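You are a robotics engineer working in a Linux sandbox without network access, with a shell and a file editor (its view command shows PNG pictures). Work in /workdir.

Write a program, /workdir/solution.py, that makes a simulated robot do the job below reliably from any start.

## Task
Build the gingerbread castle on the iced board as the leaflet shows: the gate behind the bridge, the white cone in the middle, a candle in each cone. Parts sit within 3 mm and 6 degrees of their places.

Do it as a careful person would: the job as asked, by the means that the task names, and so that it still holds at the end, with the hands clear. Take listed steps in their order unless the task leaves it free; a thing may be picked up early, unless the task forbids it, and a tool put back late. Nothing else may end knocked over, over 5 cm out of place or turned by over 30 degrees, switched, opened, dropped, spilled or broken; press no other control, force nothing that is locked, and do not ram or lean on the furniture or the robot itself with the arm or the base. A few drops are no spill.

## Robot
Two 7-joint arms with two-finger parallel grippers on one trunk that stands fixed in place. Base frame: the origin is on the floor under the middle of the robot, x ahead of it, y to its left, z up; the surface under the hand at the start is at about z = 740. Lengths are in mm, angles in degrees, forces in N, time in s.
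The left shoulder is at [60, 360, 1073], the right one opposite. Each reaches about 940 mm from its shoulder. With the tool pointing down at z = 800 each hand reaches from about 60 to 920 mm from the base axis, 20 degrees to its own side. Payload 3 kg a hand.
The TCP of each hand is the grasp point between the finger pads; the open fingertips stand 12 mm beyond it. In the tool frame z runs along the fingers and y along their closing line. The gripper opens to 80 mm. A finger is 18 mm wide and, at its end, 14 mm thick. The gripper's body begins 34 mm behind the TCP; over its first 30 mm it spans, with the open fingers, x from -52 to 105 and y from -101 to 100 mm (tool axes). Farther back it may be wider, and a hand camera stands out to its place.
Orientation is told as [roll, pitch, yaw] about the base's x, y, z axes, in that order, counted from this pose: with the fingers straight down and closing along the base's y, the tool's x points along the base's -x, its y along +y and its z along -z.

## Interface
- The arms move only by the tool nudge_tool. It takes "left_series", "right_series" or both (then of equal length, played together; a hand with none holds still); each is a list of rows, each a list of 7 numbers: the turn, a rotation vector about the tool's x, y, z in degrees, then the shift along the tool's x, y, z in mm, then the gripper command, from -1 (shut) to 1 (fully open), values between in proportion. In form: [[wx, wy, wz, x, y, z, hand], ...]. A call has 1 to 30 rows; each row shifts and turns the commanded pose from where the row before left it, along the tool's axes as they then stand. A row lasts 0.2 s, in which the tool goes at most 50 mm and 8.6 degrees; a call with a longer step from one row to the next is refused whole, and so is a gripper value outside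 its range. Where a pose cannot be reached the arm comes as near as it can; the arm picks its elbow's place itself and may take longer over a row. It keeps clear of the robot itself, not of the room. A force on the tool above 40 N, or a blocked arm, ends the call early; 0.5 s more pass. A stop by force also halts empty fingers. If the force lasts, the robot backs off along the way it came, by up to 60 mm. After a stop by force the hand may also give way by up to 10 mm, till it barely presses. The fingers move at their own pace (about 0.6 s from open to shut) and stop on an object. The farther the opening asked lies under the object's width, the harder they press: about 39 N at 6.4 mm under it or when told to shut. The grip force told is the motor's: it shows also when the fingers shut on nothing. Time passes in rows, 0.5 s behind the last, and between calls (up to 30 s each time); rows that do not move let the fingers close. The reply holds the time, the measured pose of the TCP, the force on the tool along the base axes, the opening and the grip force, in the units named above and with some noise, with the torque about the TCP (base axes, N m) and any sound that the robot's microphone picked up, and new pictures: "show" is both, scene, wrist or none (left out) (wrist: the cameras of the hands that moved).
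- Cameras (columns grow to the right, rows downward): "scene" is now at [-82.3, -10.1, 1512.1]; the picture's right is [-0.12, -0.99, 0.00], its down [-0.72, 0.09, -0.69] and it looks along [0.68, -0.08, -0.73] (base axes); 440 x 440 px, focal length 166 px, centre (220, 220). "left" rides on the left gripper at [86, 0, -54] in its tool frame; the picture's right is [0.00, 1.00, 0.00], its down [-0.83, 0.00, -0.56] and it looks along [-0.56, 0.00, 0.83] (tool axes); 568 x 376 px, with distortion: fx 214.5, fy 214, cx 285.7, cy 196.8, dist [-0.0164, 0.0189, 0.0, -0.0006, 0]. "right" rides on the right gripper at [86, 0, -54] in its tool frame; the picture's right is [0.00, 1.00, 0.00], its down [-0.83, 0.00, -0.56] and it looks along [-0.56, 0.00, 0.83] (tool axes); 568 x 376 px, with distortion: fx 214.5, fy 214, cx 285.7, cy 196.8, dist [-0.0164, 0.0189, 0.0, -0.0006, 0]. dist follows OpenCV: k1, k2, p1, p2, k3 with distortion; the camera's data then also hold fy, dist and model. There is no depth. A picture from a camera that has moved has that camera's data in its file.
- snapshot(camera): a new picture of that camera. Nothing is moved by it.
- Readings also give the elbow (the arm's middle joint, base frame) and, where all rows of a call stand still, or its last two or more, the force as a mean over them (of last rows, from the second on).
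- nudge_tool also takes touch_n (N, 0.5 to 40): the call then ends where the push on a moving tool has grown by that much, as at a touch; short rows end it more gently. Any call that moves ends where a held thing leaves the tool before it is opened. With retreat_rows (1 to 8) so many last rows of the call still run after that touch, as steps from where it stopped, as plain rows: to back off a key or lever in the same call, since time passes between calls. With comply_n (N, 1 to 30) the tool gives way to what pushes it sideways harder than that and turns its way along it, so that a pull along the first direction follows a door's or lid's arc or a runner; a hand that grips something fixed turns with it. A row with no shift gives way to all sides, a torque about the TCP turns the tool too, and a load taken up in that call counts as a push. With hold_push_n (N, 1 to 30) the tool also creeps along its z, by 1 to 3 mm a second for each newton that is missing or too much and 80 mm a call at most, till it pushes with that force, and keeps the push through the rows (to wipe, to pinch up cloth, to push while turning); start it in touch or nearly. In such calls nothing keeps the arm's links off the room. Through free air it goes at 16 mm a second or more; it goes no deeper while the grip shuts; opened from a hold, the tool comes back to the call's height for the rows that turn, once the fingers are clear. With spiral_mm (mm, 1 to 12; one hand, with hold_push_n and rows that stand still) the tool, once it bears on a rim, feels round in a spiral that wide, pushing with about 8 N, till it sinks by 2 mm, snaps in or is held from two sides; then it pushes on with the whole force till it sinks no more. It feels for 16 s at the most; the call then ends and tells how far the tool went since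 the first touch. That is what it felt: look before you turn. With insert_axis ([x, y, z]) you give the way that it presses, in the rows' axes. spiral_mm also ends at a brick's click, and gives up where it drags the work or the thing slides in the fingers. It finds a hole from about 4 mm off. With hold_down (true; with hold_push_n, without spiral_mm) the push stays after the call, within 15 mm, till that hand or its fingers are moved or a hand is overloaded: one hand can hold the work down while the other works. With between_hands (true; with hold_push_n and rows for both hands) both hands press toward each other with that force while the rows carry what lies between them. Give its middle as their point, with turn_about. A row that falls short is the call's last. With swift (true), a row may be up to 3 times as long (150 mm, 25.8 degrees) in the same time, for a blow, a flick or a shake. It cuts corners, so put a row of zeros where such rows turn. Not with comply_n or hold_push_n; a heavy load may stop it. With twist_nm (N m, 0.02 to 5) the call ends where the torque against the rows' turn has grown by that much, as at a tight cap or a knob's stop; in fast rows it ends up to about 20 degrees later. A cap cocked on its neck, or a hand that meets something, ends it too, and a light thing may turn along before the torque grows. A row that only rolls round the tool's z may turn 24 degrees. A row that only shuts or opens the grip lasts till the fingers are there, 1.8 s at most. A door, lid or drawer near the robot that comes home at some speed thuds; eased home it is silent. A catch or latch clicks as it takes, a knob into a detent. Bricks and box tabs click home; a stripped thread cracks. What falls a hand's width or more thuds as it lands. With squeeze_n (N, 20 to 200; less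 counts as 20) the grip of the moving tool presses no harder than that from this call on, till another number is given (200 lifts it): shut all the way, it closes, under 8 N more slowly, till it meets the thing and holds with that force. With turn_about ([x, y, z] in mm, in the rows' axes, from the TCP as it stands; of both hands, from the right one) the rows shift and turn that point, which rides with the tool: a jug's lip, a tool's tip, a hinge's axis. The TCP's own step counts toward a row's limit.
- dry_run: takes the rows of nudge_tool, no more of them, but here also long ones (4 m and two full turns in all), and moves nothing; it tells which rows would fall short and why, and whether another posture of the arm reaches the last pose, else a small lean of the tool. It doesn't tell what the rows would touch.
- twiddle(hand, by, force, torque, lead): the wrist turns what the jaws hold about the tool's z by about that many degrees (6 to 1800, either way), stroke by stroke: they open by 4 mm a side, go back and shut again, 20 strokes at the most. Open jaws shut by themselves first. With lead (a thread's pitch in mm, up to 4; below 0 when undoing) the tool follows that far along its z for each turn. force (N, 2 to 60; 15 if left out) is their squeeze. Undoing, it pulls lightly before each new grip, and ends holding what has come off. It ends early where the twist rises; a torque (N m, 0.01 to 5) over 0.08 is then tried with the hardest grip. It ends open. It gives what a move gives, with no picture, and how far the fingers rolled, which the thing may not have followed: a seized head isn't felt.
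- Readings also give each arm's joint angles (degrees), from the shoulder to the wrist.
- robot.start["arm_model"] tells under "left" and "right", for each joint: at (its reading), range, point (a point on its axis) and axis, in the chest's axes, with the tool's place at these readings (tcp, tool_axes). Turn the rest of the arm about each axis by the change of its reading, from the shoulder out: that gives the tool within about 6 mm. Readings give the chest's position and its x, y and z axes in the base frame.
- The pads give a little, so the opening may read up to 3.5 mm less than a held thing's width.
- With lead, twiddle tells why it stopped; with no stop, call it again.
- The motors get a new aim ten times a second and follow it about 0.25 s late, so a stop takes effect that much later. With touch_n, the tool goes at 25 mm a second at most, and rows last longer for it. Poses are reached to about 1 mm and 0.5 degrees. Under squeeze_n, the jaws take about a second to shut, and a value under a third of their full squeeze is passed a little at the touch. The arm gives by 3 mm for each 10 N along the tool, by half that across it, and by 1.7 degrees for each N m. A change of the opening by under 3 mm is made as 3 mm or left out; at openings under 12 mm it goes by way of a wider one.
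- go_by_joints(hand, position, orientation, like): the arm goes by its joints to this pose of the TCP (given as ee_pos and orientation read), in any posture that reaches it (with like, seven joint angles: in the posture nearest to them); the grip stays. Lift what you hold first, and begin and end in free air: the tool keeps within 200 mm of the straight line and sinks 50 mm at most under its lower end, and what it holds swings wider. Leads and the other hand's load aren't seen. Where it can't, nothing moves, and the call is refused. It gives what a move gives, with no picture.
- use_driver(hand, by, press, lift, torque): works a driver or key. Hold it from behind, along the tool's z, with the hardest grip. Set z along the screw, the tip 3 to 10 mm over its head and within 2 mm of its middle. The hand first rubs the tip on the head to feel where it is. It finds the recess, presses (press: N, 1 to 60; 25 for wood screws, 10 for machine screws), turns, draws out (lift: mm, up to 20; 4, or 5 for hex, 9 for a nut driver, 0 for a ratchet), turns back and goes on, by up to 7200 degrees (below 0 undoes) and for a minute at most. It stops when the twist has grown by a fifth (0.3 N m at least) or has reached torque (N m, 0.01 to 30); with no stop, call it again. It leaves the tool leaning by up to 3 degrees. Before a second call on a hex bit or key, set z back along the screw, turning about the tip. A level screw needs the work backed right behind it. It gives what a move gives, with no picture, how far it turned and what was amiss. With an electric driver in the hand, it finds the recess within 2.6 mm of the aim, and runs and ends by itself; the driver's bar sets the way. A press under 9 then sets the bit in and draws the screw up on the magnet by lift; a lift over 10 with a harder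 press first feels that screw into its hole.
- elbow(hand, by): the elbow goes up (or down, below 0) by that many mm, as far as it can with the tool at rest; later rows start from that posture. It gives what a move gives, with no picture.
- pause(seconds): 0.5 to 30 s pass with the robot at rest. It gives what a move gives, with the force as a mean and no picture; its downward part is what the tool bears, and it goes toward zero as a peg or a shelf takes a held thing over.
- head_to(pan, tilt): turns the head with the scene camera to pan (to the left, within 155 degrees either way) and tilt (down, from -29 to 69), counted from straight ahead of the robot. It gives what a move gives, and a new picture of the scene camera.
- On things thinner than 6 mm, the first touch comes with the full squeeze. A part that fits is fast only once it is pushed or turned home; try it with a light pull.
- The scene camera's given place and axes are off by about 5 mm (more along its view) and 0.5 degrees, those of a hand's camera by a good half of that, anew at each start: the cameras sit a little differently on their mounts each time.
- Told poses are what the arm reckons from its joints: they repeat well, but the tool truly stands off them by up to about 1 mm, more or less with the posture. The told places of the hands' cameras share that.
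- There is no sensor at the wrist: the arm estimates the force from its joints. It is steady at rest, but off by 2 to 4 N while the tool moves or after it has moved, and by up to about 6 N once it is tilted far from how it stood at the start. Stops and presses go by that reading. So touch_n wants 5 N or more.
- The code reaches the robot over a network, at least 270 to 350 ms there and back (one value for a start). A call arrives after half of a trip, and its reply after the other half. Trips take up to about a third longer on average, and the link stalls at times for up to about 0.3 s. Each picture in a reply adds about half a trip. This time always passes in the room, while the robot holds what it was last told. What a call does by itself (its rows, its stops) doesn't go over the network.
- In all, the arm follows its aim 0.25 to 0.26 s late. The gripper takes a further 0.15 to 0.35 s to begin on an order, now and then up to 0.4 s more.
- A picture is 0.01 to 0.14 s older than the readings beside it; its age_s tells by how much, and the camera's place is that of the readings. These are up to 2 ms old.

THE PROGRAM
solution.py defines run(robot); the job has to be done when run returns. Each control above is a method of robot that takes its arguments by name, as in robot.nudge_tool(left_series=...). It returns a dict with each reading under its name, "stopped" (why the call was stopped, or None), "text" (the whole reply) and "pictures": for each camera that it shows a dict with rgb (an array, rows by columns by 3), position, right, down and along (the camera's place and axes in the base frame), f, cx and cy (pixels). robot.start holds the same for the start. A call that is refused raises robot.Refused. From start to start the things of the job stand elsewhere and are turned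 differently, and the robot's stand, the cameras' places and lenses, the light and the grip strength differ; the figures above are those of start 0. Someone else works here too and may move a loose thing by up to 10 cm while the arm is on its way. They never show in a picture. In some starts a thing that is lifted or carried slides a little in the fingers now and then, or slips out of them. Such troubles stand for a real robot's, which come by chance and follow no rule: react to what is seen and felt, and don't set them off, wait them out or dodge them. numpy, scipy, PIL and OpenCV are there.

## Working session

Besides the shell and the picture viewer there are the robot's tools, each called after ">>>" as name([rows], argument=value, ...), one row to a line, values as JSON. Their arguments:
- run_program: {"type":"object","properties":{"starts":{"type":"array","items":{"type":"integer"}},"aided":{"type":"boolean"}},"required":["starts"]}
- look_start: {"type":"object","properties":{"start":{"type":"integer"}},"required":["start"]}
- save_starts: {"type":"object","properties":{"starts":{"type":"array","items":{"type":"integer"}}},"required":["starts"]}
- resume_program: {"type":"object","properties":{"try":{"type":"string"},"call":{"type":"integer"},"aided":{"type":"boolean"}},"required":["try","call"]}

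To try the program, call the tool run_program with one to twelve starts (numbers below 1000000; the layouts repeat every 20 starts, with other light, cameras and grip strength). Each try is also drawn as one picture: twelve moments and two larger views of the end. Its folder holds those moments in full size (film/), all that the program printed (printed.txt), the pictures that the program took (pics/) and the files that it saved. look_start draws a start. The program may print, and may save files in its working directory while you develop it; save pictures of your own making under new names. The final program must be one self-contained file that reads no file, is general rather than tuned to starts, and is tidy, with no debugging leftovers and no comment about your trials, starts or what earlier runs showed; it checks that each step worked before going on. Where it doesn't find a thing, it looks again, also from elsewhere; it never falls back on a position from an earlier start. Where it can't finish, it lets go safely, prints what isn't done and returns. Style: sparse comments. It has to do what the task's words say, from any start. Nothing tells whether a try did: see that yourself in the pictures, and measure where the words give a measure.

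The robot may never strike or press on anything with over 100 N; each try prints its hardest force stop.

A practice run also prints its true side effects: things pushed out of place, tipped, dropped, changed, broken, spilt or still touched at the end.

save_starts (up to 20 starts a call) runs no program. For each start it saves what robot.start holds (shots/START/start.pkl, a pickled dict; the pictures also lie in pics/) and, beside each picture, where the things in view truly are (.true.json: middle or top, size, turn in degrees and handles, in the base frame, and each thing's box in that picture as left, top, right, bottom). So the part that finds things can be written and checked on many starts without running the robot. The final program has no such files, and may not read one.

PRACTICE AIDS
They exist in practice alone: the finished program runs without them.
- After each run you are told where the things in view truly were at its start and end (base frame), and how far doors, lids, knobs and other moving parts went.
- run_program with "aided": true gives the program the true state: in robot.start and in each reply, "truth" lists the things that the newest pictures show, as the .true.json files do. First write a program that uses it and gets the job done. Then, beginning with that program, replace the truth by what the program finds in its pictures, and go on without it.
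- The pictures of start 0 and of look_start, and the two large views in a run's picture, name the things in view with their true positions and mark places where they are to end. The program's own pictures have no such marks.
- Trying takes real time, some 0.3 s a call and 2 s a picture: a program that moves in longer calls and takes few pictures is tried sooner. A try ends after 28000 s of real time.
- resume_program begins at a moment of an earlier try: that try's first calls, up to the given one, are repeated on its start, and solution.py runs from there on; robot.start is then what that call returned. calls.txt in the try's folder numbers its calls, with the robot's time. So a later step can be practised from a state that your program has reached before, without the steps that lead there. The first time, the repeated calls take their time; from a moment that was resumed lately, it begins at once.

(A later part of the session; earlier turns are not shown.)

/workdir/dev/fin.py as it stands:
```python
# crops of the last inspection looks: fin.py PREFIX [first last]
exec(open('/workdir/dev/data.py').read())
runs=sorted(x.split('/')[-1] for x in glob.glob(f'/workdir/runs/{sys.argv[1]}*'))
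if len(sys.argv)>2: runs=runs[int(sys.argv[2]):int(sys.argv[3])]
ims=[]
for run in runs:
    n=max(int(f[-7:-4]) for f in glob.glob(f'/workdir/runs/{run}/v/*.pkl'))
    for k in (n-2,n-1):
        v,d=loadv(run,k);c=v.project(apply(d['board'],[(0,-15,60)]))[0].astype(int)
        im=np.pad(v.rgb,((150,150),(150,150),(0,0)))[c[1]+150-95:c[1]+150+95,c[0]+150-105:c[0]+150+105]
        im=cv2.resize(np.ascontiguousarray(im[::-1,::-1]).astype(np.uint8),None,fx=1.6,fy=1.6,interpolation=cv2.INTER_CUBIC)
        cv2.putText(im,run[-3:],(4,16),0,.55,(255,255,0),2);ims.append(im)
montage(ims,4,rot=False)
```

>>> run_program(starts=[172,173,174,175,176,177,178,179,180,181,182,183])

```text
start 172: the program ran to its end; ended at 1003 s after 503 calls; force stops 0; side effects: none; picture: runs/031_start172/film.png
truly, at the start (base frame, mm): iced cake board middle [589.0, 13.0, 749.0], turned -83.0 degrees; big gingerbread tower middle [671.0, 332.0, 800.0], turned -87.0 degrees; grooved gingerbread tower middle [666.0, 422.0, 790.0], turned -87.0 degrees; grooved gingerbread tower middle [676.0, 242.0, 790.0], turned -87.0 degrees; grooved gingerbread tower middle [586.0, 418.0, 790.0], turned 3.0 degrees; grooved gingerbread tower middle [596.0, 238.0, 790.0], turned 93.0 degrees; gingerbread gate panel middle [633.0, -268.0, 777.0], turned -92.0 degrees; gingerbread window panel middle [691.0, -269.0, 777.0], turned -92.0 degrees; gingerbread window panel middle [575.0, -266.0, 777.0], turned -92.0 degrees; gingerbread window panel middle [517.0, -264.0, 777.0], turned -92.0 degrees; pink wafer cone middle [509.0, 413.0, 769.0], turned -87.0 degrees; birthday candle middle [453.0, -183.0, 772.0], turned -92.0 degrees; pink wafer cone middle [519.0, 234.0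, 769.0], turned -87.0 degrees; birthday candle middle [452.0, -223.0, 772.0], turned -92.0 degrees; pink wafer cone middle [436.0, 409.0, 769.0], turned -87.0 degrees; birthday candle middle [451.0, -263.0, 772.0], turned -92.0 degrees
truly, at the end (base frame, mm): iced cake board middle [589.0, 13.0, 749.0], turned -83.0 degrees; big gingerbread tower middle [610.0, 15.0, 808.0], turned -83.0 degrees; grooved gingerbread tower middle [664.0, 86.0, 798.0], turned -172.0 degrees; grooved gingerbread tower middle [541.0, 70.0, 798.0], turned -82.0 degrees; grooved gingerbread tower middle [557.0, -54.0, 798.0], turned 7.0 degrees; grooved gingerbread tower middle [679.0, -38.0, 798.0], turned 98.0 degrees; gingerbread gate panel middle [549.0, 7.0, 791.0], turned -83.0 degrees; gingerbread window panel middle [602.0, 77.0, 791.0], turned -173.0 degrees; gingerbread window panel middle [617.0, -46.0, 791.0], turned -172.0 degrees; gingerbread window panel middle [672.0, 23.0, 791.0], turned -83.0 degrees; pink wafer cone middle [557.0, -54.0, 862.0], turned -126.0 degrees; birthday candle middle [665.0, 86.0, 901.0], turned -56.0 degrees; pink wafer cone middle [680.0, -37.0, 862.0], turned -109.0 degrees; birthday candle middle [557.0, -55.0, 901.0], turned -71.0 degrees; pink wafer cone middle [541.0, 70.0, 862.0], turned 143.0 degrees; birthday candle middle [680.0, -38.0, 901.0], turned -77.0 degrees
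The castle is built.
calls [467, 131] clock 1003.1 cpu 72 MB 184

start 173: the program ran to its end; ended at 1049 s after 515 calls; force stops 0; side effects: none; picture: runs/031_start173/film.png
truly, at the start (base frame, mm): iced cake board middle [624.0, -33.0, 749.0], turned -96.0 degrees; big gingerbread tower middle [735.0, 248.0, 800.0], turned -92.0 degrees; grooved gingerbread tower middle [738.0, 338.0, 790.0], turned -92.0 degrees; grooved gingerbread tower middle [732.0, 158.0, 790.0], turned -92.0 degrees; grooved gingerbread tower middle [659.0, 341.0, 790.0], turned -2.0 degrees; grooved gingerbread tower middle [652.0, 161.0, 790.0], turned 88.0 degrees; gingerbread gate panel middle [677.0, -361.0, 777.0], turned -91.0 degrees; gingerbread window panel middle [735.0, -361.0, 777.0], turned -91.0 degrees; gingerbread window panel middle [619.0, -360.0, 777.0], turned -91.0 degrees; gingerbread window panel middle [561.0, -360.0, 777.0], turned -91.0 degrees; pink wafer cone middle [582.0, 343.0, 769.0], turned -92.0 degrees; birthday candle middle [496.0, -279.0, 772.0], turned -91.0 degrees; pink wafer cone middle [575.0, 164.0, 769.0], turned -92.0 degrees; birthday candle middle [496.0, -319.0, 772.0], turned -91.0 degrees; pink wafer cone middle [509.0, 346.0, 769.0], turned -92.0 degrees; birthday candle middle [495.0, -359.0, 772.0], turned -91.0 degrees
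truly, at the end (base frame, mm): iced cake board middle [624.0, -33.0, 749.0], turned -96.0 degrees; big gingerbread tower middle [646.0, -35.0, 808.0], turned -96.0 degrees; grooved gingerbread tower middle [714.0, 20.0, 798.0], turned 174.0 degrees; grooved gingerbread tower middle [591.0, 32.0, 798.0], turned -96.0 degrees; grooved gingerbread tower middle [701.0, -104.0, 798.0], turned 84.0 degrees; grooved gingerbread tower middle [579.0, -91.0, 798.0], turned -6.0 degrees; gingerbread gate panel middle [585.0, -30.0, 791.0], turned -96.0 degrees; gingerbread window panel middle [639.0, -98.0, 791.0], turned 175.0 degrees; gingerbread window panel middle [708.0, -43.0, 791.0], turned -96.0 degrees; gingerbread window panel middle [652.0, 26.0, 791.0], turned 174.0 degrees; pink wafer cone middle [591.0, 33.0, 862.0], turned -113.0 degrees; birthday candle middle [701.0, -103.0, 901.0], turned -80.0 degrees; pink wafer cone middle [715.0, 21.0, 862.0], turned -96.0 degrees; birthday candle middle [646.0, -35.0, 921.0], turned -67.0 degrees; pink wafer cone middle [578.0, -91.0, 862.0], turned -94.0 degrees; birthday candle middle [715.0, 21.0, 901.0], turned -67.0 degrees
Setback: the pink cone is not where it was.
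The castle is built.
calls [467, 135] clock 1048.9 cpu 74 MB 184

start 174: the program ran to its end; ended at 1115 s after 534 calls; force stops 0; side effects: none; picture: runs/031_start174/film.png
truly, at the start (base frame, mm): iced cake board middle [713.0, -189.0, 749.0], turned -83.0 degrees; big gingerbread tower middle [769.0, 117.0, 800.0], turned -92.0 degrees; grooved gingerbread tower middle [773.0, 207.0, 790.0], turned -92.0 degrees; grooved gingerbread tower middle [765.0, 27.0, 790.0], turned -92.0 degrees; grooved gingerbread tower middle [693.0, 210.0, 790.0], turned -2.0 degrees; grooved gingerbread tower middle [685.0, 30.0, 790.0], turned 88.0 degrees; gingerbread gate panel middle [720.0, -490.0, 777.0], turned -91.0 degrees; gingerbread window panel middle [778.0, -491.0, 777.0], turned -91.0 degrees; gingerbread window panel middle [662.0, -489.0, 777.0], turned -91.0 degrees; gingerbread window panel middle [604.0, -489.0, 777.0], turned -91.0 degrees; pink wafer cone middle [616.0, 214.0, 769.0], turned -92.0 degrees; birthday candle middle [539.0, -408.0, 772.0], turned -91.0 degrees; pink wafer cone middle [608.0, 34.0, 769.0], turned -92.0 degrees; birthday candle middle [539.0, -448.0, 772.0], turned -91.0 degrees; pink wafer cone middle [543.0, 217.0, 769.0], turned -92.0 degrees; birthday candle middle [538.0, -488.0, 772.0], turned -91.0 degrees
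truly, at the end (base frame, mm): iced cake board middle [713.0, -189.0, 749.0], turned -83.0 degrees; big gingerbread tower middle [734.0, -187.0, 808.0], turned -83.0 degrees; grooved gingerbread tower middle [680.0, -256.0, 798.0], turned 7.0 degrees; grooved gingerbread tower middle [789.0, -118.0, 798.0], turned -173.0 degrees; grooved gingerbread tower middle [666.0, -133.0, 798.0], turned -83.0 degrees; grooved gingerbread tower middle [803.0, -240.0, 798.0], turned 97.0 degrees; gingerbread gate panel middle [672.0, -194.0, 791.0], turned -84.0 degrees; gingerbread window panel middle [796.0, -180.0, 791.0], turned -83.0 degrees; gingerbread window panel middle [742.0, -248.0, 791.0], turned -173.0 degrees; gingerbread window panel middle [728.0, -125.0, 791.0], turned -173.0 degrees; pink wafer cone middle [666.0, -133.0, 862.0], turned -77.0 degrees; birthday candle middle [803.0, -241.0, 901.0], turned -95.0 degrees; pink wafer cone middle [803.0, -241.0, 862.0], turned -115.0 degrees; birthday candle middle [681.0, -256.0, 901.0], turned -85.0 degrees; pink wafer cone middle [681.0, -256.0, 862.0], turned -86.0 degrees; birthday candle middle [789.0, -119.0, 901.0], turned -70.0 degrees
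The castle is built.
calls [487, 140] clock 1114.4 cpu 76 MB 184

start 175: the program ran to its end; ended at 1178 s after 583 calls; force stops 0; side effects: none; picture: runs/031_start175/film.png
truly, at the start (base frame, mm): iced cake board middle [639.0, -81.0, 749.0], turned -101.0 degrees; big gingerbread tower middle [742.0, 240.0, 800.0], turned -87.0 degrees; grooved gingerbread tower middle [738.0, 330.0, 790.0], turned -87.0 degrees; grooved gingerbread tower middle [746.0, 150.0, 790.0], turned -87.0 degrees; grooved gingerbread tower middle [658.0, 326.0, 790.0], turned 3.0 degrees; grooved gingerbread tower middle [666.0, 146.0, 790.0], turned 93.0 degrees; gingerbread gate panel middle [723.0, -422.0, 777.0], turned -90.0 degrees; gingerbread window panel middle [781.0, -422.0, 777.0], turned -90.0 degrees; gingerbread window panel middle [665.0, -422.0, 777.0], turned -90.0 degrees; gingerbread window panel middle [607.0, -422.0, 777.0], turned -90.0 degrees; pink wafer cone middle [581.0, 323.0, 769.0], turned -87.0 degrees; birthday candle middle [541.0, -342.0, 772.0], turned -90.0 degrees; pink wafer cone middle [589.0, 143.0, 769.0], turned -87.0 degrees; birthday candle middle [541.0, -382.0, 772.0], turned -90.0 degrees; pink wafer cone middle [508.0, 319.0, 769.0], turned -87.0 degrees; birthday candle middle [541.0, -422.0, 772.0], turned -90.0 degrees
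truly, at the end (base frame, mm): iced cake board middle [639.0, -81.0, 749.0], turned -101.0 degrees; big gingerbread tower middle [660.0, -84.0, 808.0], turned -101.0 degrees; grooved gingerbread tower middle [710.0, -157.0, 798.0], turned 80.0 degrees; grooved gingerbread tower middle [610.0, -12.0, 798.0], turned -101.0 degrees; grooved gingerbread tower middle [589.0, -134.0, 798.0], turned -11.0 degrees; grooved gingerbread tower middle [732.0, -35.0, 798.0], turned 170.0 degrees; gingerbread gate panel middle [599.0, -73.0, 791.0], turned -101.0 degrees; gingerbread window panel middle [721.0, -95.0, 791.0], turned -101.0 degrees; gingerbread window panel middle [672.0, -25.0, 791.0], turned 169.0 degrees; gingerbread window panel middle [649.0, -146.0, 791.0], turned 169.0 degrees; pink wafer cone middle [611.0, -12.0, 862.0], turned -113.0 degrees; pink wafer cone middle [733.0, -35.0, 862.0], turned -113.0 degrees; birthday candle middle [610.0, -12.0, 901.0], turned -55.0 degrees; pink wafer cone middle [588.0, -133.0, 862.0], turned -128.0 degrees; birthday candle middle [588.0, -133.0, 901.0], turned -80.0 degrees; pink wafer cone middle [710.0, -156.0, 862.0], turned -53.0 degrees
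Setback: the candle does not go in.
The castle is built.
calls [538, 147] clock 1177.8 cpu 95 MB 199

start 176: the program ran to its end; ended at 1029 s after 506 calls; force stops 0; side effects: none; picture: runs/031_start176/film.png
truly, at the start (base frame, mm): iced cake board middle [500.0, 10.0, 749.0], turned -85.0 degrees; big gingerbread tower middle [647.0, 354.0, 800.0], turned -90.0 degrees; grooved gingerbread tower middle [648.0, 444.0, 790.0], turned -90.0 degrees; grooved gingerbread tower middle [647.0, 264.0, 790.0], turned -90.0 degrees; grooved gingerbread tower middle [568.0, 445.0, 790.0], turned 0.0 degrees; grooved gingerbread tower middle [567.0, 265.0, 790.0], turned 90.0 degrees; gingerbread gate panel middle [578.0, -275.0, 777.0], turned -87.0 degrees; gingerbread window panel middle [636.0, -271.0, 777.0], turned -87.0 degrees; gingerbread window panel middle [520.0, -278.0, 777.0], turned -87.0 degrees; gingerbread window panel middle [462.0, -281.0, 777.0], turned -87.0 degrees; pink wafer cone middle [491.0, 445.0, 769.0], turned -90.0 degrees; birthday candle middle [392.0, -205.0, 772.0], turned -87.0 degrees; pink wafer cone middle [490.0, 265.0, 769.0], turned -90.0 degrees; birthday candle middle [394.0, -245.0, 772.0], turned -87.0 degrees; pink wafer cone middle [418.0, 446.0, 769.0], turned -90.0 degrees; birthday candle middle [397.0, -285.0, 772.0], turned -87.0 degrees
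truly, at the end (base frame, mm): iced cake board middle [500.0, 10.0, 749.0], turned -85.0 degrees; big gingerbread tower middle [522.0, 12.0, 808.0], turned -175.0 degrees; grooved gingerbread tower middle [579.0, 79.0, 798.0], turned -175.0 degrees; grooved gingerbread tower middle [454.0, 68.0, 798.0], turned -85.0 degrees; grooved gingerbread tower middle [466.0, -56.0, 798.0], turned 6.0 degrees; grooved gingerbread tower middle [590.0, -44.0, 798.0], turned 95.0 degrees; gingerbread gate panel middle [460.0, 7.0, 791.0], turned -85.0 degrees; gingerbread window panel middle [517.0, 74.0, 791.0], turned -175.0 degrees; gingerbread window panel middle [528.0, -50.0, 791.0], turned -175.0 degrees; gingerbread window panel middle [584.0, 18.0, 791.0], turned -85.0 degrees; pink wafer cone middle [466.0, -55.0, 862.0], turned -115.0 degrees; birthday candle middle [590.0, -44.0, 901.0], turned -70.0 degrees; pink wafer cone middle [590.0, -43.0, 862.0], turned -116.0 degrees; birthday candle middle [579.0, 80.0, 901.0], turned -53.0 degrees; pink wafer cone middle [455.0, 69.0, 862.0], turned -130.0 degrees; birthday candle middle [455.0, 69.0, 901.0], turned -51.0 degrees
The castle is built.
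calls [455, 131] clock 1028.5 cpu 81 MB 199

start 177: the program ran to its end; ended at 1091 s after 518 calls; force stops 0; side effects: none; picture: runs/031_start177/film.png
truly, at the start (base frame, mm): iced cake board middle [709.0, -93.0, 749.0], turned -83.0 degrees; big gingerbread tower middle [820.0, 212.0, 800.0], turned -88.0 degrees; grooved gingerbread tower middle [816.0, 302.0, 790.0], turned -88.0 degrees; grooved gingerbread tower middle [824.0, 122.0, 790.0], turned -88.0 degrees; grooved gingerbread tower middle [736.0, 298.0, 790.0], turned 2.0 degrees; grooved gingerbread tower middle [744.0, 119.0, 790.0], turned 92.0 degrees; gingerbread gate panel middle [768.0, -432.0, 777.0], turned -89.0 degrees; gingerbread window panel middle [826.0, -431.0, 777.0], turned -89.0 degrees; gingerbread window panel middle [710.0, -433.0, 777.0], turned -89.0 degrees; gingerbread window panel middle [652.0, -434.0, 777.0], turned -89.0 degrees; pink wafer cone middle [659.0, 295.0, 769.0], turned -88.0 degrees; birthday candle middle [585.0, -355.0, 772.0], turned -89.0 degrees; pink wafer cone middle [667.0, 115.0, 769.0], turned -88.0 degrees; birthday candle middle [586.0, -395.0, 772.0], turned -89.0 degrees; pink wafer cone middle [586.0, 292.0, 769.0], turned -88.0 degrees; birthday candle middle [586.0, -435.0, 772.0], turned -89.0 degrees
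truly, at the end (base frame, mm): iced cake board middle [709.0, -93.0, 749.0], turned -83.0 degrees; big gingerbread tower middle [731.0, -90.0, 808.0], turned -83.0 degrees; grooved gingerbread tower middle [661.0, -37.0, 798.0], turned -82.0 degrees; grooved gingerbread tower middle [785.0, -21.0, 798.0], turned -173.0 degrees; grooved gingerbread tower middle [678.0, -159.0, 798.0], turned 8.0 degrees; grooved gingerbread tower middle [801.0, -144.0, 798.0], turned 98.0 degrees; gingerbread gate panel middle [670.0, -99.0, 791.0], turned -83.0 degrees; gingerbread window panel middle [723.0, -29.0, 791.0], turned -172.0 degrees; gingerbread window panel middle [793.0, -82.0, 791.0], turned -82.0 degrees; gingerbread window panel middle [739.0, -152.0, 791.0], turned -173.0 degrees; pink wafer cone middle [677.0, -159.0, 862.0], turned -82.0 degrees; birthday candle middle [677.0, -159.0, 901.0], turned -57.0 degrees; pink wafer cone middle [801.0, -143.0, 862.0], turned -111.0 degrees; birthday candle middle [785.0, -21.0, 901.0], turned -112.0 degrees; pink wafer cone middle [661.0, -37.0, 862.0], turned -35.0 degrees; birthday candle middle [661.0, -37.0, 901.0], turned -67.0 degrees
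Setback: not sitting right: candle.
The castle is built.
calls [482, 138] clock 1091.2 cpu 80 MB 183

start 178: the program ran to its end; ended at 1042 s after 500 calls; force stops 0; side effects: none; picture: runs/031_start178/film.png
truly, at the start (base frame, mm): iced cake board middle [629.0, -83.0, 749.0], turned -79.0 degrees; big gingerbread tower middle [721.0, 230.0, 800.0], turned -84.0 degrees; grooved gingerbread tower middle [712.0, 320.0, 790.0], turned -84.0 degrees; grooved gingerbread tower middle [731.0, 141.0, 790.0], turned -84.0 degrees; grooved gingerbread tower middle [633.0, 311.0, 790.0], turned 6.0 degrees; grooved gingerbread tower middle [651.0, 132.0, 790.0], turned 96.0 degrees; gingerbread gate panel middle [679.0, -370.0, 777.0], turned -91.0 degrees; gingerbread window panel middle [737.0, -371.0, 777.0], turned -91.0 degrees; gingerbread window panel middle [621.0, -369.0, 777.0], turned -91.0 degrees; gingerbread window panel middle [563.0, -368.0, 777.0], turned -91.0 degrees; pink wafer cone middle [556.0, 303.0, 769.0], turned -84.0 degrees; birthday candle middle [499.0, -286.0, 772.0], turned -91.0 degrees; pink wafer cone middle [575.0, 124.0, 769.0], turned -84.0 degrees; birthday candle middle [498.0, -326.0, 772.0], turned -91.0 degrees; pink wafer cone middle [483.0, 296.0, 769.0], turned -84.0 degrees; birthday candle middle [497.0, -366.0, 772.0], turned -91.0 degrees
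truly, at the end (base frame, mm): iced cake board middle [629.0, -83.0, 749.0], turned -79.0 degrees; big gingerbread tower middle [652.0, -79.0, 808.0], turned -79.0 degrees; grooved gingerbread tower middle [701.0, -6.0, 798.0], turned -169.0 degrees; grooved gingerbread tower middle [579.0, -29.0, 798.0], turned -79.0 degrees; grooved gingerbread tower middle [602.0, -152.0, 798.0], turned 11.0 degrees; grooved gingerbread tower middle [724.0, -128.0, 798.0], turned 100.0 degrees; gingerbread gate panel middle [590.0, -90.0, 791.0], turned -79.0 degrees; gingerbread window panel middle [638.0, -17.0, 791.0], turned -169.0 degrees; gingerbread window panel middle [712.0, -68.0, 791.0], turned -79.0 degrees; gingerbread window panel middle [662.0, -139.0, 791.0], turned -169.0 degrees; pink wafer cone middle [602.0, -151.0, 862.0], turned -133.0 degrees; birthday candle middle [578.0, -29.0, 901.0], turned -80.0 degrees; pink wafer cone middle [724.0, -129.0, 862.0], turned -104.0 degrees; birthday candle middle [601.0, -151.0, 901.0], turned -66.0 degrees; pink wafer cone middle [578.0, -29.0, 862.0], turned -133.0 degrees; birthday candle middle [724.0, -128.0, 901.0], turned -66.0 degrees
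The castle is built.
calls [458, 130] clock 1042.1 cpu 75 MB 187

start 179: the program ran to its end; ended at 1028 s after 501 calls; force stops 0; side effects: none; picture: runs/031_start179/film.png
truly, at the start (base frame, mm): iced cake board middle [613.0, 76.0, 749.0], turned -103.0 degrees; big gingerbread tower middle [734.0, 398.0, 800.0], turned -88.0 degrees; grooved gingerbread tower middle [731.0, 488.0, 790.0], turned -88.0 degrees; grooved gingerbread tower middle [737.0, 308.0, 790.0], turned -88.0 degrees; grooved gingerbread tower middle [651.0, 485.0, 790.0], turned 2.0 degrees; grooved gingerbread tower middle [657.0, 305.0, 790.0], turned 92.0 degrees; gingerbread gate panel middle [689.0, -236.0, 777.0], turned -94.0 degrees; gingerbread window panel middle [747.0, -240.0, 777.0], turned -94.0 degrees; gingerbread window panel middle [632.0, -232.0, 777.0], turned -94.0 degrees; gingerbread window panel middle [574.0, -228.0, 777.0], turned -94.0 degrees; pink wafer cone middle [574.0, 483.0, 769.0], turned -88.0 degrees; birthday candle middle [514.0, -143.0, 772.0], turned -94.0 degrees; pink wafer cone middle [580.0, 303.0, 769.0], turned -88.0 degrees; birthday candle middle [511.0, -183.0, 772.0], turned -94.0 degrees; pink wafer cone middle [501.0, 480.0, 769.0], turned -88.0 degrees; birthday candle middle [508.0, -223.0, 772.0], turned -94.0 degrees
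truly, at the end (base frame, mm): iced cake board middle [613.0, 76.0, 749.0], turned -103.0 degrees; big gingerbread tower middle [635.0, 70.0, 808.0], turned 168.0 degrees; grooved gingerbread tower middle [560.0, 24.0, 798.0], turned -13.0 degrees; grooved gingerbread tower middle [709.0, 118.0, 798.0], turned 167.0 degrees; grooved gingerbread tower middle [588.0, 145.0, 798.0], turned -103.0 degrees; grooved gingerbread tower middle [682.0, -4.0, 798.0], turned 77.0 degrees; gingerbread gate panel middle [573.0, 84.0, 791.0], turned -103.0 degrees; gingerbread window panel middle [621.0, 10.0, 791.0], turned -13.0 degrees; gingerbread window panel middle [648.0, 132.0, 791.0], turned -13.0 degrees; gingerbread window panel middle [695.0, 57.0, 791.0], turned -103.0 degrees; pink wafer cone middle [589.0, 146.0, 862.0], turned -29.0 degrees; birthday candle middle [709.0, 117.0, 901.0], turned -78.0 degrees; pink wafer cone middle [709.0, 118.0, 862.0], turned -116.0 degrees; birthday candle middle [589.0, 145.0, 901.0], turned -78.0 degrees; pink wafer cone middle [561.0, 24.0, 862.0], turned 169.0 degrees; birthday candle middle [681.0, -4.0, 901.0], turned -79.0 degrees
The castle is built.
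calls [456, 130] clock 1028.0 cpu 75 MB 186

start 180: the program ran to its end; ended at 1031 s after 498 calls; force stops 0; side effects: none; picture: runs/031_start180/film.png
truly, at the start (base frame, mm): iced cake board middle [608.0, -86.0, 749.0], turned -85.0 degrees; big gingerbread tower middle [736.0, 219.0, 800.0], turned -93.0 degrees; grooved gingerbread tower middle [740.0, 309.0, 790.0], turned -93.0 degrees; grooved gingerbread tower middle [732.0, 129.0, 790.0], turned -93.0 degrees; grooved gingerbread tower middle [660.0, 312.0, 790.0], turned -3.0 degrees; grooved gingerbread tower middle [652.0, 133.0, 790.0], turned 87.0 degrees; gingerbread gate panel middle [685.0, -400.0, 777.0], turned -95.0 degrees; gingerbread window panel middle [743.0, -406.0, 777.0], turned -95.0 degrees; gingerbread window panel middle [628.0, -395.0, 777.0], turned -95.0 degrees; gingerbread window panel middle [570.0, -390.0, 777.0], turned -95.0 degrees; pink wafer cone middle [583.0, 316.0, 769.0], turned -93.0 degrees; birthday candle middle [512.0, -304.0, 772.0], turned -95.0 degrees; pink wafer cone middle [575.0, 136.0, 769.0], turned -93.0 degrees; pink wafer cone middle [510.0, 319.0, 769.0], turned -93.0 degrees; pink wafer cone middle [506.0, 229.0, 769.0], turned -93.0 degrees; white wafer cone middle [579.0, 226.0, 769.0], turned -93.0 degrees
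truly, at the end (base frame, mm): iced cake board middle [608.0, -85.0, 749.0], turned -85.0 degrees; big gingerbread tower middle [630.0, -83.0, 808.0], turned -85.0 degrees; grooved gingerbread tower middle [686.0, -16.0, 798.0], turned -175.0 degrees; grooved gingerbread tower middle [563.0, -28.0, 798.0], turned -85.0 degrees; grooved gingerbread tower middle [574.0, -151.0, 798.0], turned 5.0 degrees; grooved gingerbread tower middle [697.0, -140.0, 798.0], turned 95.0 degrees; gingerbread gate panel middle [568.0, -89.0, 791.0], turned -85.0 degrees; gingerbread window panel middle [625.0, -22.0, 791.0], turned -175.0 degrees; gingerbread window panel middle [692.0, -77.0, 791.0], turned -85.0 degrees; gingerbread window panel middle [635.0, -145.0, 791.0], turned -175.0 degrees; pink wafer cone middle [574.0, -150.0, 862.0], turned -118.0 degrees; birthday candle middle [630.0, -83.0, 921.0], turned -76.0 degrees; pink wafer cone middle [697.0, -139.0, 862.0], turned -118.0 degrees; birthday candle middle [563.0, -27.0, 901.0], turned -61.0 degrees; pink wafer cone middle [563.0, -27.0, 862.0], turned 152.0 degrees; birthday candle middle [697.0, -139.0, 901.0], turned -77.0 degrees
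The castle is built.
calls [455, 131] clock 1030.5 cpu 82 MB 200

start 181: the program ran to its end; ended at 1022 s after 521 calls; force stops 0; side effects: none; picture: runs/031_start181/film.png
truly, at the start (base frame, mm): iced cake board middle [601.0, -133.0, 749.0], turned -100.0 degrees; big gingerbread tower middle [674.0, 157.0, 800.0], turned -97.0 degrees; grooved gingerbread tower middle [686.0, 246.0, 790.0], turned -97.0 degrees; grooved gingerbread tower middle [663.0, 67.0, 790.0], turned -97.0 degrees; grooved gingerbread tower middle [606.0, 256.0, 790.0], turned -7.0 degrees; grooved gingerbread tower middle [583.0, 78.0, 790.0], turned 83.0 degrees; gingerbread gate panel middle [625.0, -442.0, 777.0], turned -91.0 degrees; gingerbread window panel middle [683.0, -443.0, 777.0], turned -91.0 degrees; gingerbread window panel middle [567.0, -441.0, 777.0], turned -91.0 degrees; gingerbread window panel middle [509.0, -439.0, 777.0], turned -91.0 degrees; pink wafer cone middle [530.0, 266.0, 769.0], turned -97.0 degrees; birthday candle middle [444.0, -358.0, 772.0], turned -91.0 degrees; pink wafer cone middle [507.0, 87.0, 769.0], turned -97.0 degrees; birthday candle middle [444.0, -398.0, 772.0], turned -91.0 degrees; pink wafer cone middle [457.0, 275.0, 769.0], turned -97.0 degrees; birthday candle middle [443.0, -438.0, 772.0], turned -91.0 degrees
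truly, at the end (base frame, mm): iced cake board middle [601.0, -133.0, 749.0], turned -100.0 degrees; big gingerbread tower middle [623.0, -136.0, 808.0], turned -100.0 degrees; grooved gingerbread tower middle [552.0, -187.0, 798.0], turned -11.0 degrees; grooved gingerbread tower middle [696.0, -86.0, 798.0], turned 170.0 degrees; grooved gingerbread tower middle [573.0, -65.0, 798.0], turned -100.0 degrees; grooved gingerbread tower middle [673.0, -209.0, 798.0], turned 80.0 degrees; gingerbread gate panel middle [562.0, -125.0, 791.0], turned -100.0 degrees; gingerbread window panel middle [685.0, -148.0, 791.0], turned -100.0 degrees; gingerbread window panel middle [634.0, -75.0, 791.0], turned 170.0 degrees; gingerbread window panel middle [611.0, -198.0, 791.0], turned 170.0 degrees; pink wafer cone middle [673.0, -210.0, 862.0], turned -167.0 degrees; birthday candle middle [696.0, -85.0, 901.0], turned -72.0 degrees; pink wafer cone middle [696.0, -85.0, 862.0], turned -123.0 degrees; birthday candle middle [573.0, -64.0, 901.0], turned -46.0 degrees; pink wafer cone middle [551.0, -186.0, 862.0], turned 123.0 degrees; birthday candle middle [552.0, -187.0, 901.0], turned -73.0 degrees
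The castle is built.
calls [470, 132] clock 1021.9 cpu 74 MB 186

start 182: the program ran to its end; ended at 1132 s after 506 calls; force stops 0; side effects: none; picture: runs/031_start182/film.png
truly, at the start (base frame, mm): iced cake board middle [648.0, -26.0, 749.0], turned -94.0 degrees; big gingerbread tower middle [725.0, 267.0, 800.0], turned -93.0 degrees; grooved gingerbread tower middle [729.0, 357.0, 790.0], turned -93.0 degrees; grooved gingerbread tower middle [720.0, 177.0, 790.0], turned -93.0 degrees; grooved gingerbread tower middle [649.0, 360.0, 790.0], turned -3.0 degrees; grooved gingerbread tower middle [641.0, 180.0, 790.0], turned 87.0 degrees; gingerbread gate panel middle [663.0, -311.0, 777.0], turned -90.0 degrees; gingerbread window panel middle [721.0, -310.0, 777.0], turned -90.0 degrees; gingerbread window panel middle [605.0, -311.0, 777.0], turned -90.0 degrees; gingerbread window panel middle [547.0, -312.0, 777.0], turned -90.0 degrees; pink wafer cone middle [572.0, 364.0, 769.0], turned -93.0 degrees; birthday candle middle [481.0, -232.0, 772.0], turned -90.0 degrees; pink wafer cone middle [564.0, 184.0, 769.0], turned -93.0 degrees; birthday candle middle [481.0, -272.0, 772.0], turned -90.0 degrees; pink wafer cone middle [499.0, 367.0, 769.0], turned -93.0 degrees; birthday candle middle [481.0, -312.0, 772.0], turned -90.0 degrees
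truly, at the end (base frame, mm): iced cake board middle [648.0, -26.0, 749.0], turned -94.0 degrees; big gingerbread tower middle [670.0, -28.0, 808.0], turned -94.0 degrees; grooved gingerbread tower middle [737.0, 30.0, 798.0], turned 175.0 degrees; grooved gingerbread tower middle [613.0, 39.0, 798.0], turned -94.0 degrees; grooved gingerbread tower middle [604.0, -85.0, 798.0], turned -4.0 degrees; grooved gingerbread tower middle [728.0, -94.0, 798.0], turned 86.0 degrees; gingerbread gate panel middle [609.0, -23.0, 791.0], turned -95.0 degrees; gingerbread window panel middle [666.0, -89.0, 791.0], turned 176.0 degrees; gingerbread window panel middle [675.0, 35.0, 791.0], turned 176.0 degrees; gingerbread window panel middle [733.0, -32.0, 791.0], turned -94.0 degrees; pink wafer cone middle [613.0, 39.0, 862.0], turned -111.0 degrees; birthday candle middle [481.0, -232.0, 772.0], turned -90.0 degrees; pink wafer cone middle [736.0, 30.0, 862.0], turned -97.0 degrees; birthday candle middle [481.0, -272.0, 772.0], turned -90.0 degrees; pink wafer cone middle [562.0, 389.0, 760.0], turned -29.0 degrees; birthday candle middle [481.0, -312.0, 772.0], turned -90.0 degrees
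Setback: the left arm was stopped: stopped in row 4 (left hand): the held thing left the tool; the commanded pose is now the measured one.
Setback: the bridge is not where it was.
Setback: the left arm was stopped: stopped in row 5 (left hand): the held thing left the tool; the commanded pose is now the measured one.
Setback: not found: pink cone.
Setback: not found: pink cone.
Setback: not found: pink cone.
Setback: not found: pink cone.
Setback: not found: pink cone.
Not done, not in place: 1 x pink cone, 1 x white cone, 5 x candle
calls [447, 149] clock 1132.2 cpu 90 MB 199

start 183: the program ran to its end; ended at 1035 s after 503 calls; force stops 0; side effects: none; picture: runs/031_start183/film.png
truly, at the start (base frame, mm): iced cake board middle [612.0, -91.0, 749.0], turned -170.0 degrees; big gingerbread tower middle [678.0, 227.0, 800.0], turned -87.0 degrees; grooved gingerbread tower middle [674.0, 317.0, 790.0], turned -87.0 degrees; grooved gingerbread tower middle [682.0, 137.0, 790.0], turned -87.0 degrees; grooved gingerbread tower middle [594.0, 313.0, 790.0], turned 3.0 degrees; grooved gingerbread tower middle [602.0, 133.0, 790.0], turned 93.0 degrees; gingerbread gate panel middle [626.0, -425.0, 777.0], turned -98.0 degrees; gingerbread window panel middle [684.0, -433.0, 777.0], turned -98.0 degrees; gingerbread window panel middle [569.0, -417.0, 777.0], turned -98.0 degrees; gingerbread window panel middle [512.0, -409.0, 777.0], turned -98.0 degrees; pink wafer cone middle [517.0, 309.0, 769.0], turned -87.0 degrees; pink wafer cone middle [525.0, 129.0, 769.0], turned -87.0 degrees; pink wafer cone middle [444.0, 306.0, 769.0], turned -87.0 degrees; pink wafer cone middle [448.0, 216.0, 769.0], turned -87.0 degrees; white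 wafer cone middle [521.0, 219.0, 769.0], turned -87.0 degrees; chocolate bridge middle [598.0, 223.0, 752.0], turned -87.0 degrees
truly, at the end (base frame, mm): iced cake board middle [612.0, -91.0, 749.0], turned -170.0 degrees; big gingerbread tower middle [616.0, -112.0, 808.0], turned -80.0 degrees; grooved gingerbread tower middle [667.0, -40.0, 798.0], turned -170.0 degrees; grooved gingerbread tower middle [545.0, -61.0, 798.0], turned -80.0 degrees; grooved gingerbread tower middle [565.0, -184.0, 798.0], turned 10.0 degrees; grooved gingerbread tower middle [687.0, -163.0, 798.0], turned 99.0 degrees; gingerbread gate panel middle [604.0, -50.0, 791.0], turned -170.0 degrees; gingerbread window panel middle [555.0, -123.0, 791.0], turned -80.0 degrees; gingerbread window panel middle [626.0, -173.0, 791.0], turned -171.0 degrees; gingerbread window panel middle [676.0, -101.0, 791.0], turned -80.0 degrees; pink wafer cone middle [565.0, -184.0, 862.0], turned -49.0 degrees; birthday candle middle [544.0, -61.0, 901.0], turned -75.0 degrees; pink wafer cone middle [687.0, -163.0, 862.0], turned -108.0 degrees; birthday candle middle [687.0, -164.0, 901.0], turned -76.0 degrees; pink wafer cone middle [544.0, -61.0, 862.0], turned -33.0 degrees; birthday candle middle [616.0, -112.0, 921.0], turned -76.0 degrees
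The castle is built.
calls [460, 131] clock 1035.2 cpu 81 MB 199
```

```bash
cd /workdir; cp -r src src_v9; grep -n -B7 -A8 "left the tool \[" runs/031_start182/log.txt | grep -v "fit " | cut -c1-220; echo ------; grep -n -B60 -A12 "TROUBLE" runs/031_start175/log.txt | grep -v "fit board\|near err" | cut -c1-170 | tail -52; python3 dev/fin.py 031
```

```text
45-  look 22 left [729.1 357.2 869.6] [-0.1  0.  -2. ] open 57.8 t=170 elb [ 308.  338. 1284.]
48-    feel False err [ 0.1  0.2 -0.3] [0.1 0.1 0.4] F [1.3, 0.0, -0.1]
49-  look 23 left [728.8 357.3 806.9] [-0.1  0.1 -2.5] open 57.8 t=175 elb [ 331.  338. 1254.]
52:    stop left stopped in row 4 (left hand): the held thing left the tool [] [1.5, -0.7, 0.1] t=181 [728.4 357.9 912.8] open 16.0
53-TROUBLE the left arm was stopped: stopped in row 4 (left hand): the held thing left the tool; the commanded pose is now the measured one call 70
54-  look 24 left [623.2 357.9 952.6] [-0.1 -5.1 -0.1] open 79.8 t=185 elb [ 192.  349. 1371.]
55-  look 25 left [724.1 364.8 959.7] [ -0.1  20.2 -60.2] open 79.8 t=189 elb [ 301.  329. 1292.]
56-  look 26 left [707.8 321.4 955.4] [-0.1  9.8 59.6] open 79.8 t=196 elb [ 275.  337. 1318.]
57-  search 0.8s [('tower', 730, 358, 743, -92, 0)] unsure []
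58-PLAN 4 tower left direct cost 0.0 grasp 1 [ 0. -2.] [ -0.  -94.3] short 0.0 0.1s
59-  look 27 left [730.7 358.4 869.5] [-0.1 -0.1 -1.8] open 56.8 t=204 elb [ 309.  354. 1284.]
--
320-  look 100 left [499.2 367.5 825.2] [ -0.1  -0.2 -44.7] open 44.3 t=802 elb [ 204.  341. 1365.]
323-    feel False err [ 0.4 -0.1  0.4] [ 0.1 -0.2  0.1] F [0.5, -0.5, 1.1]
324-  look 101 left [499.6 367.  762.9] [  0.   -0.2 -45.2] open 44.3 t=806 elb [ 259.  335. 1331.]
327:    stop left stopped in row 5 (left hand): the held thing left the tool ['heard: thud'] [1.1, -1.0, -1.4] t=812 [499.  367.4 916.1] open 14.6
328-TROUBLE the left arm was stopped: stopped in row 5 (left hand): the held thing left the tool; the commanded pose is now the measured one call 379
329-  look 102 left [393.8 365.7 953. ] [ 0.  -4.8  0.9] open 80.0 t=818 elb [ -25.  356. 1388.]
330-  look 103 left [493.8 374.6 959.8] [  0.2  19.8 -58.8] open 80.0 t=823 elb [ 121.  356. 1394.]
331-  look 104 left [478.4 330.5 955. ] [ 0.1  9.7 61. ] open 80.0 t=828 elb [  90.  358. 1398.]
332-  search 0.1s [] unsure []
333-  look 105 right [556.7 -75.3 952.5] [ 0.1 -4.8 29.7] open 80.0 t=838 elb [ 186. -297. 1368.]
334-  look 106 right [648.9 -32.6 959.4] [-0.1 20.1 89.5] open 80.0 t=843 elb [ 279. -239. 1283.]
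335-  look 107 right [611.6  -3.4 955. ] [  0.   10.2 -30.5] open 80.0 t=849 elb [ 251. -247. 1313.]
------
423-      fit pink cone [-0.2 -0.1 -0.   0.   0.   0. ] q0.43 n116 sd [0.3 0.4 0.3 0.  0.  0. ] 
424-    feel False err [-0.1 -0.5  0.1] [-0.2 -0.2  0.2] F [0.6, -0.2, -0.2]
425-  look 120 right [ 588.7 -132.9  946.8] [ 0.2 -2.9 64.2] open 5.5 t=969 elb [ 203. -312. 1363.]
426-      fit candle [0.1 0.  0.1 0.  0.  0. ] q0.84 n46 sd [0.4 0.1 0.4 0.3 0.6 0.5] 
428-      fit pink cone [-0.1 -0.1  0.  -0.   0.  -0. ] q0.57 n127 sd [0.2 0.2 0.3 0.  0.  0. ] 
429-    feel False err [ 0.3  0.2 -0.5] [0.  0.2 0.2] F [0.2, 0.1, 0.0]
431-    stop right stopped in row 4 (right hand): touch [] [-0.1, -0.3, 0.3] t=974 [ 587.8 -132.1  939. ] open 5.5
432-    feel True err [ 0.5 -0.  19.7] [ 0.  -0.5  0.2] F [-0.1, -0.3, 0.3]
433-    stop right stopped in row 5 (right hand): touch [] [0.9, 0.7, 0.2] t=976 [ 586.9 -132.3  939.1] open 5.5
434-    feel True err [-0.4 -0.2 19.8] [-0.1 -0.2  0.2] F [0.9, 0.7, 0.2]
435-  look 121 right [ 586.3 -132.6  946.7] [ 0.3 -2.4 64.5] open 5.5 t=978 elb [ 202. -312. 1363.]
436-      fit candle [0.1 0.1 0.1 0.  0.  0. ] q0.81 n46 sd [0.4 0.1 0.4 0.3 0.6 0.5] 
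438-      fit pink cone [-0.  0. -0. -0.  0.  0.] q0.62 n125 sd [0.2 0.2 0.3 0.  0.  0. ] 
439-    feel False err [ 0.5 -0.1 -0.2] [-0.3  0.2 -0.1] F [1.0, 0.5, 0.8]
440-  look 122 right [ 589.1 -132.5  946.6] [ 0.3 -2.4 64.5] open 5.5 t=981 elb [ 204. -312. 1362.]
441-      fit candle [0.2 0.1 0.1 0.  0.  0. ] q0.83 n46 sd [0.4 0.1 0.4 0.3 0.6 0.5] 
443-      fit pink cone [-0.1  0.1  0.  -0.   0.  -0. ] q0.59 n126 sd [0.2 0.2 0.3 0.  0.  0. ] 
444-    feel False err [-0.5  0.5  0.2] [ 0.2  0.1 -0.1] F [-0.3, 0.6, 1.2]
446-    stop right stopped in row 3 (right hand): touch [] [-0.9, 0.3, 0.9] t=985 [ 591.2 -133.3  938.9] open 5.5
447-    feel True err [ 1.1 -0.3 19.7] [0.1 0.1 0.4] F [-0.9, 0.3, 0.9]
448-    stop right stopped in row 5 (right hand): touch [] [0.0, 0.3, 0.6] t=987 [ 590.  -132.5  938.9] open 5.5
449-    feel True err [-0.1  0.5 19.7] [ 0.   0.1 -0.1] F [0.0, 0.3, 0.6]
450-  look 123 right [ 588.8 -131.7 1013.8] [ 0.  -2.5 64.5] open 5.5 t=992 elb [ 175. -319. 1376.]
451-      fit candle [ 0.1 -0.2  0.   0.   0.   0. ] q0.82 n46 sd [0.4 0.1 0.4 0.4 0.6 0.5] 
453-      fit pink cone [-0.3 -0.2 -0.   0.   0.   0. ] q0.47 n116 sd [0.3 0.3 0.3 0.  0.  0. ] 
454-    feel False err [-0.5  0.2  0.3] [ 0.   0.2 -0.1] F [-0.7, 0.8, 0.6]
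455-  look 124 right [ 588.1 -132.2  946.9] [ 0.  -2.5 64.5] open 5.5 t=997 elb [ 203. -312. 1363.]
456-      fit candle [ 0.1 -0.2  0.1  0.   0.  -0. ] q0.86 n46 sd [0.4 0.1 0.4 0.3 0.6 0.5] 
458-      fit pink cone [-0.2 -0.1  0.  -0.   0.  -0. ] q0.63 n126 sd [0.2 0.2 0.3 0.  0.  0. ] 
459-    feel False err [0.2 0.2 0.1] [ 0.   0.1 -0.1] F [-1.1, 1.3, 0.6]
461-    stop right stopped in row 4 (right hand): touch [] [-0.4, 1.2, 0.6] t=1002 [ 589.4 -131.   939. ] open 5.5
462-    feel True err [ 0.4  0.4 19.7] [ 0.2 -0.1 -0.1] F [-0.4, 1.2, 0.6]
463-    stop right stopped in row 5 (right hand): touch [] [-0.3, 0.4, -0.1] t=1004 [ 589.2 -131.2  939. ] open 5.5
464-    feel True err [ 0.2  0.2 19.7] [ 0.  -0.2  0.4] F [-0.3, 0.4, -0.1]
465-  look 125 right [ 588.4 -131.6  946.1] [ 0.5 -2.6 64. ] open 5.5 t=1006 elb [ 204. -312. 1362.]
466-      fit candle [ 0.1 -0.1  0.1  0.   0.   0. ] q0.84 n46 sd [0.5 0.1 0.4 0.3 0.6 0.5] 
468-      fit pink cone [-0.2 -0.1  0.  -0.   0.   0. ] q0.58 n125 sd [0.2 0.2 0.3 0.  0.  0. ] 
469-    feel False err [ 0.2 -0.3  0.5] [ 0.  -0.2 -0. ] F [-1.1, 2.4, 0.4]
471-    stop right stopped in row 4 (right hand): touch [] [-0.8, 1.2, 0.0] t=1010 [ 587.4 -133.1  938.7] open 5.5
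472-    feel True err [-0.6  0.4 19.5] [ 0.3 -0.1  0.1] F [-0.8, 1.2, 0.0]
473-    stop right stopped in row 5 (right hand): touch [] [-0.8, 0.7, -0.6] t=1012 [ 588.4 -133.3  938.8] open 5.5
474-    feel True err [ 0.4  0.2 19.6] [-0.2  0.1  0.1] F [-0.8, 0.7, -0.6]
475:TROUBLE the candle does not go in call 494
476-  look 126 right [ 588.8 -132.1 1013.2] [ 0.2 -2.5 64.4] open 5.5 t=1019 elb [ 175. -319. 1376.]
477-      fit candle [0.1 0.2 0.1 0.1 0.  0. ] q0.82 n46 sd [0.4 0.1 0.4 0.3 0.6 0.5] 
479-      fit pink cone [-0.3 -0.3  0.   0.  -0.  -0. ] q0.45 n116 sd [0.3 0.4 0.3 0.  0.  0. ] 
480-    feel False err [ 0.3 -0.5 -0.4] [ 0.2  0.1 -0.1] F [-1.7, 0.6, 0.4]
481-  look 127 right [ 588.8 -133.2  946.3] [-0.1 -2.6 64.5] open 5.5 t=1024 elb [ 203. -313. 1363.]
482-      fit candle [0.1 0.1 0.  0.  0.  0. ] q0.78 n46 sd [0.5 0.1 0.4 0.3 0.6 0.5] 
484-      fit pink cone [-0.2  0.   0.  -0.   0.   0. ] q0.62 n126 sd [0.2 0.2 0.3 0.  0.  0. ] 
485-    feel False err [-0.6  0.1  0.4] [ 0.1  0.  -0.1] F [-0.8, 1.1, -0.1]
487-    stop right stopped in row 4 (right hand): touch [] [-0.8, 1.1, 0.4] t=1029 [ 588.4 -130.5  938.7] open 5.5
```

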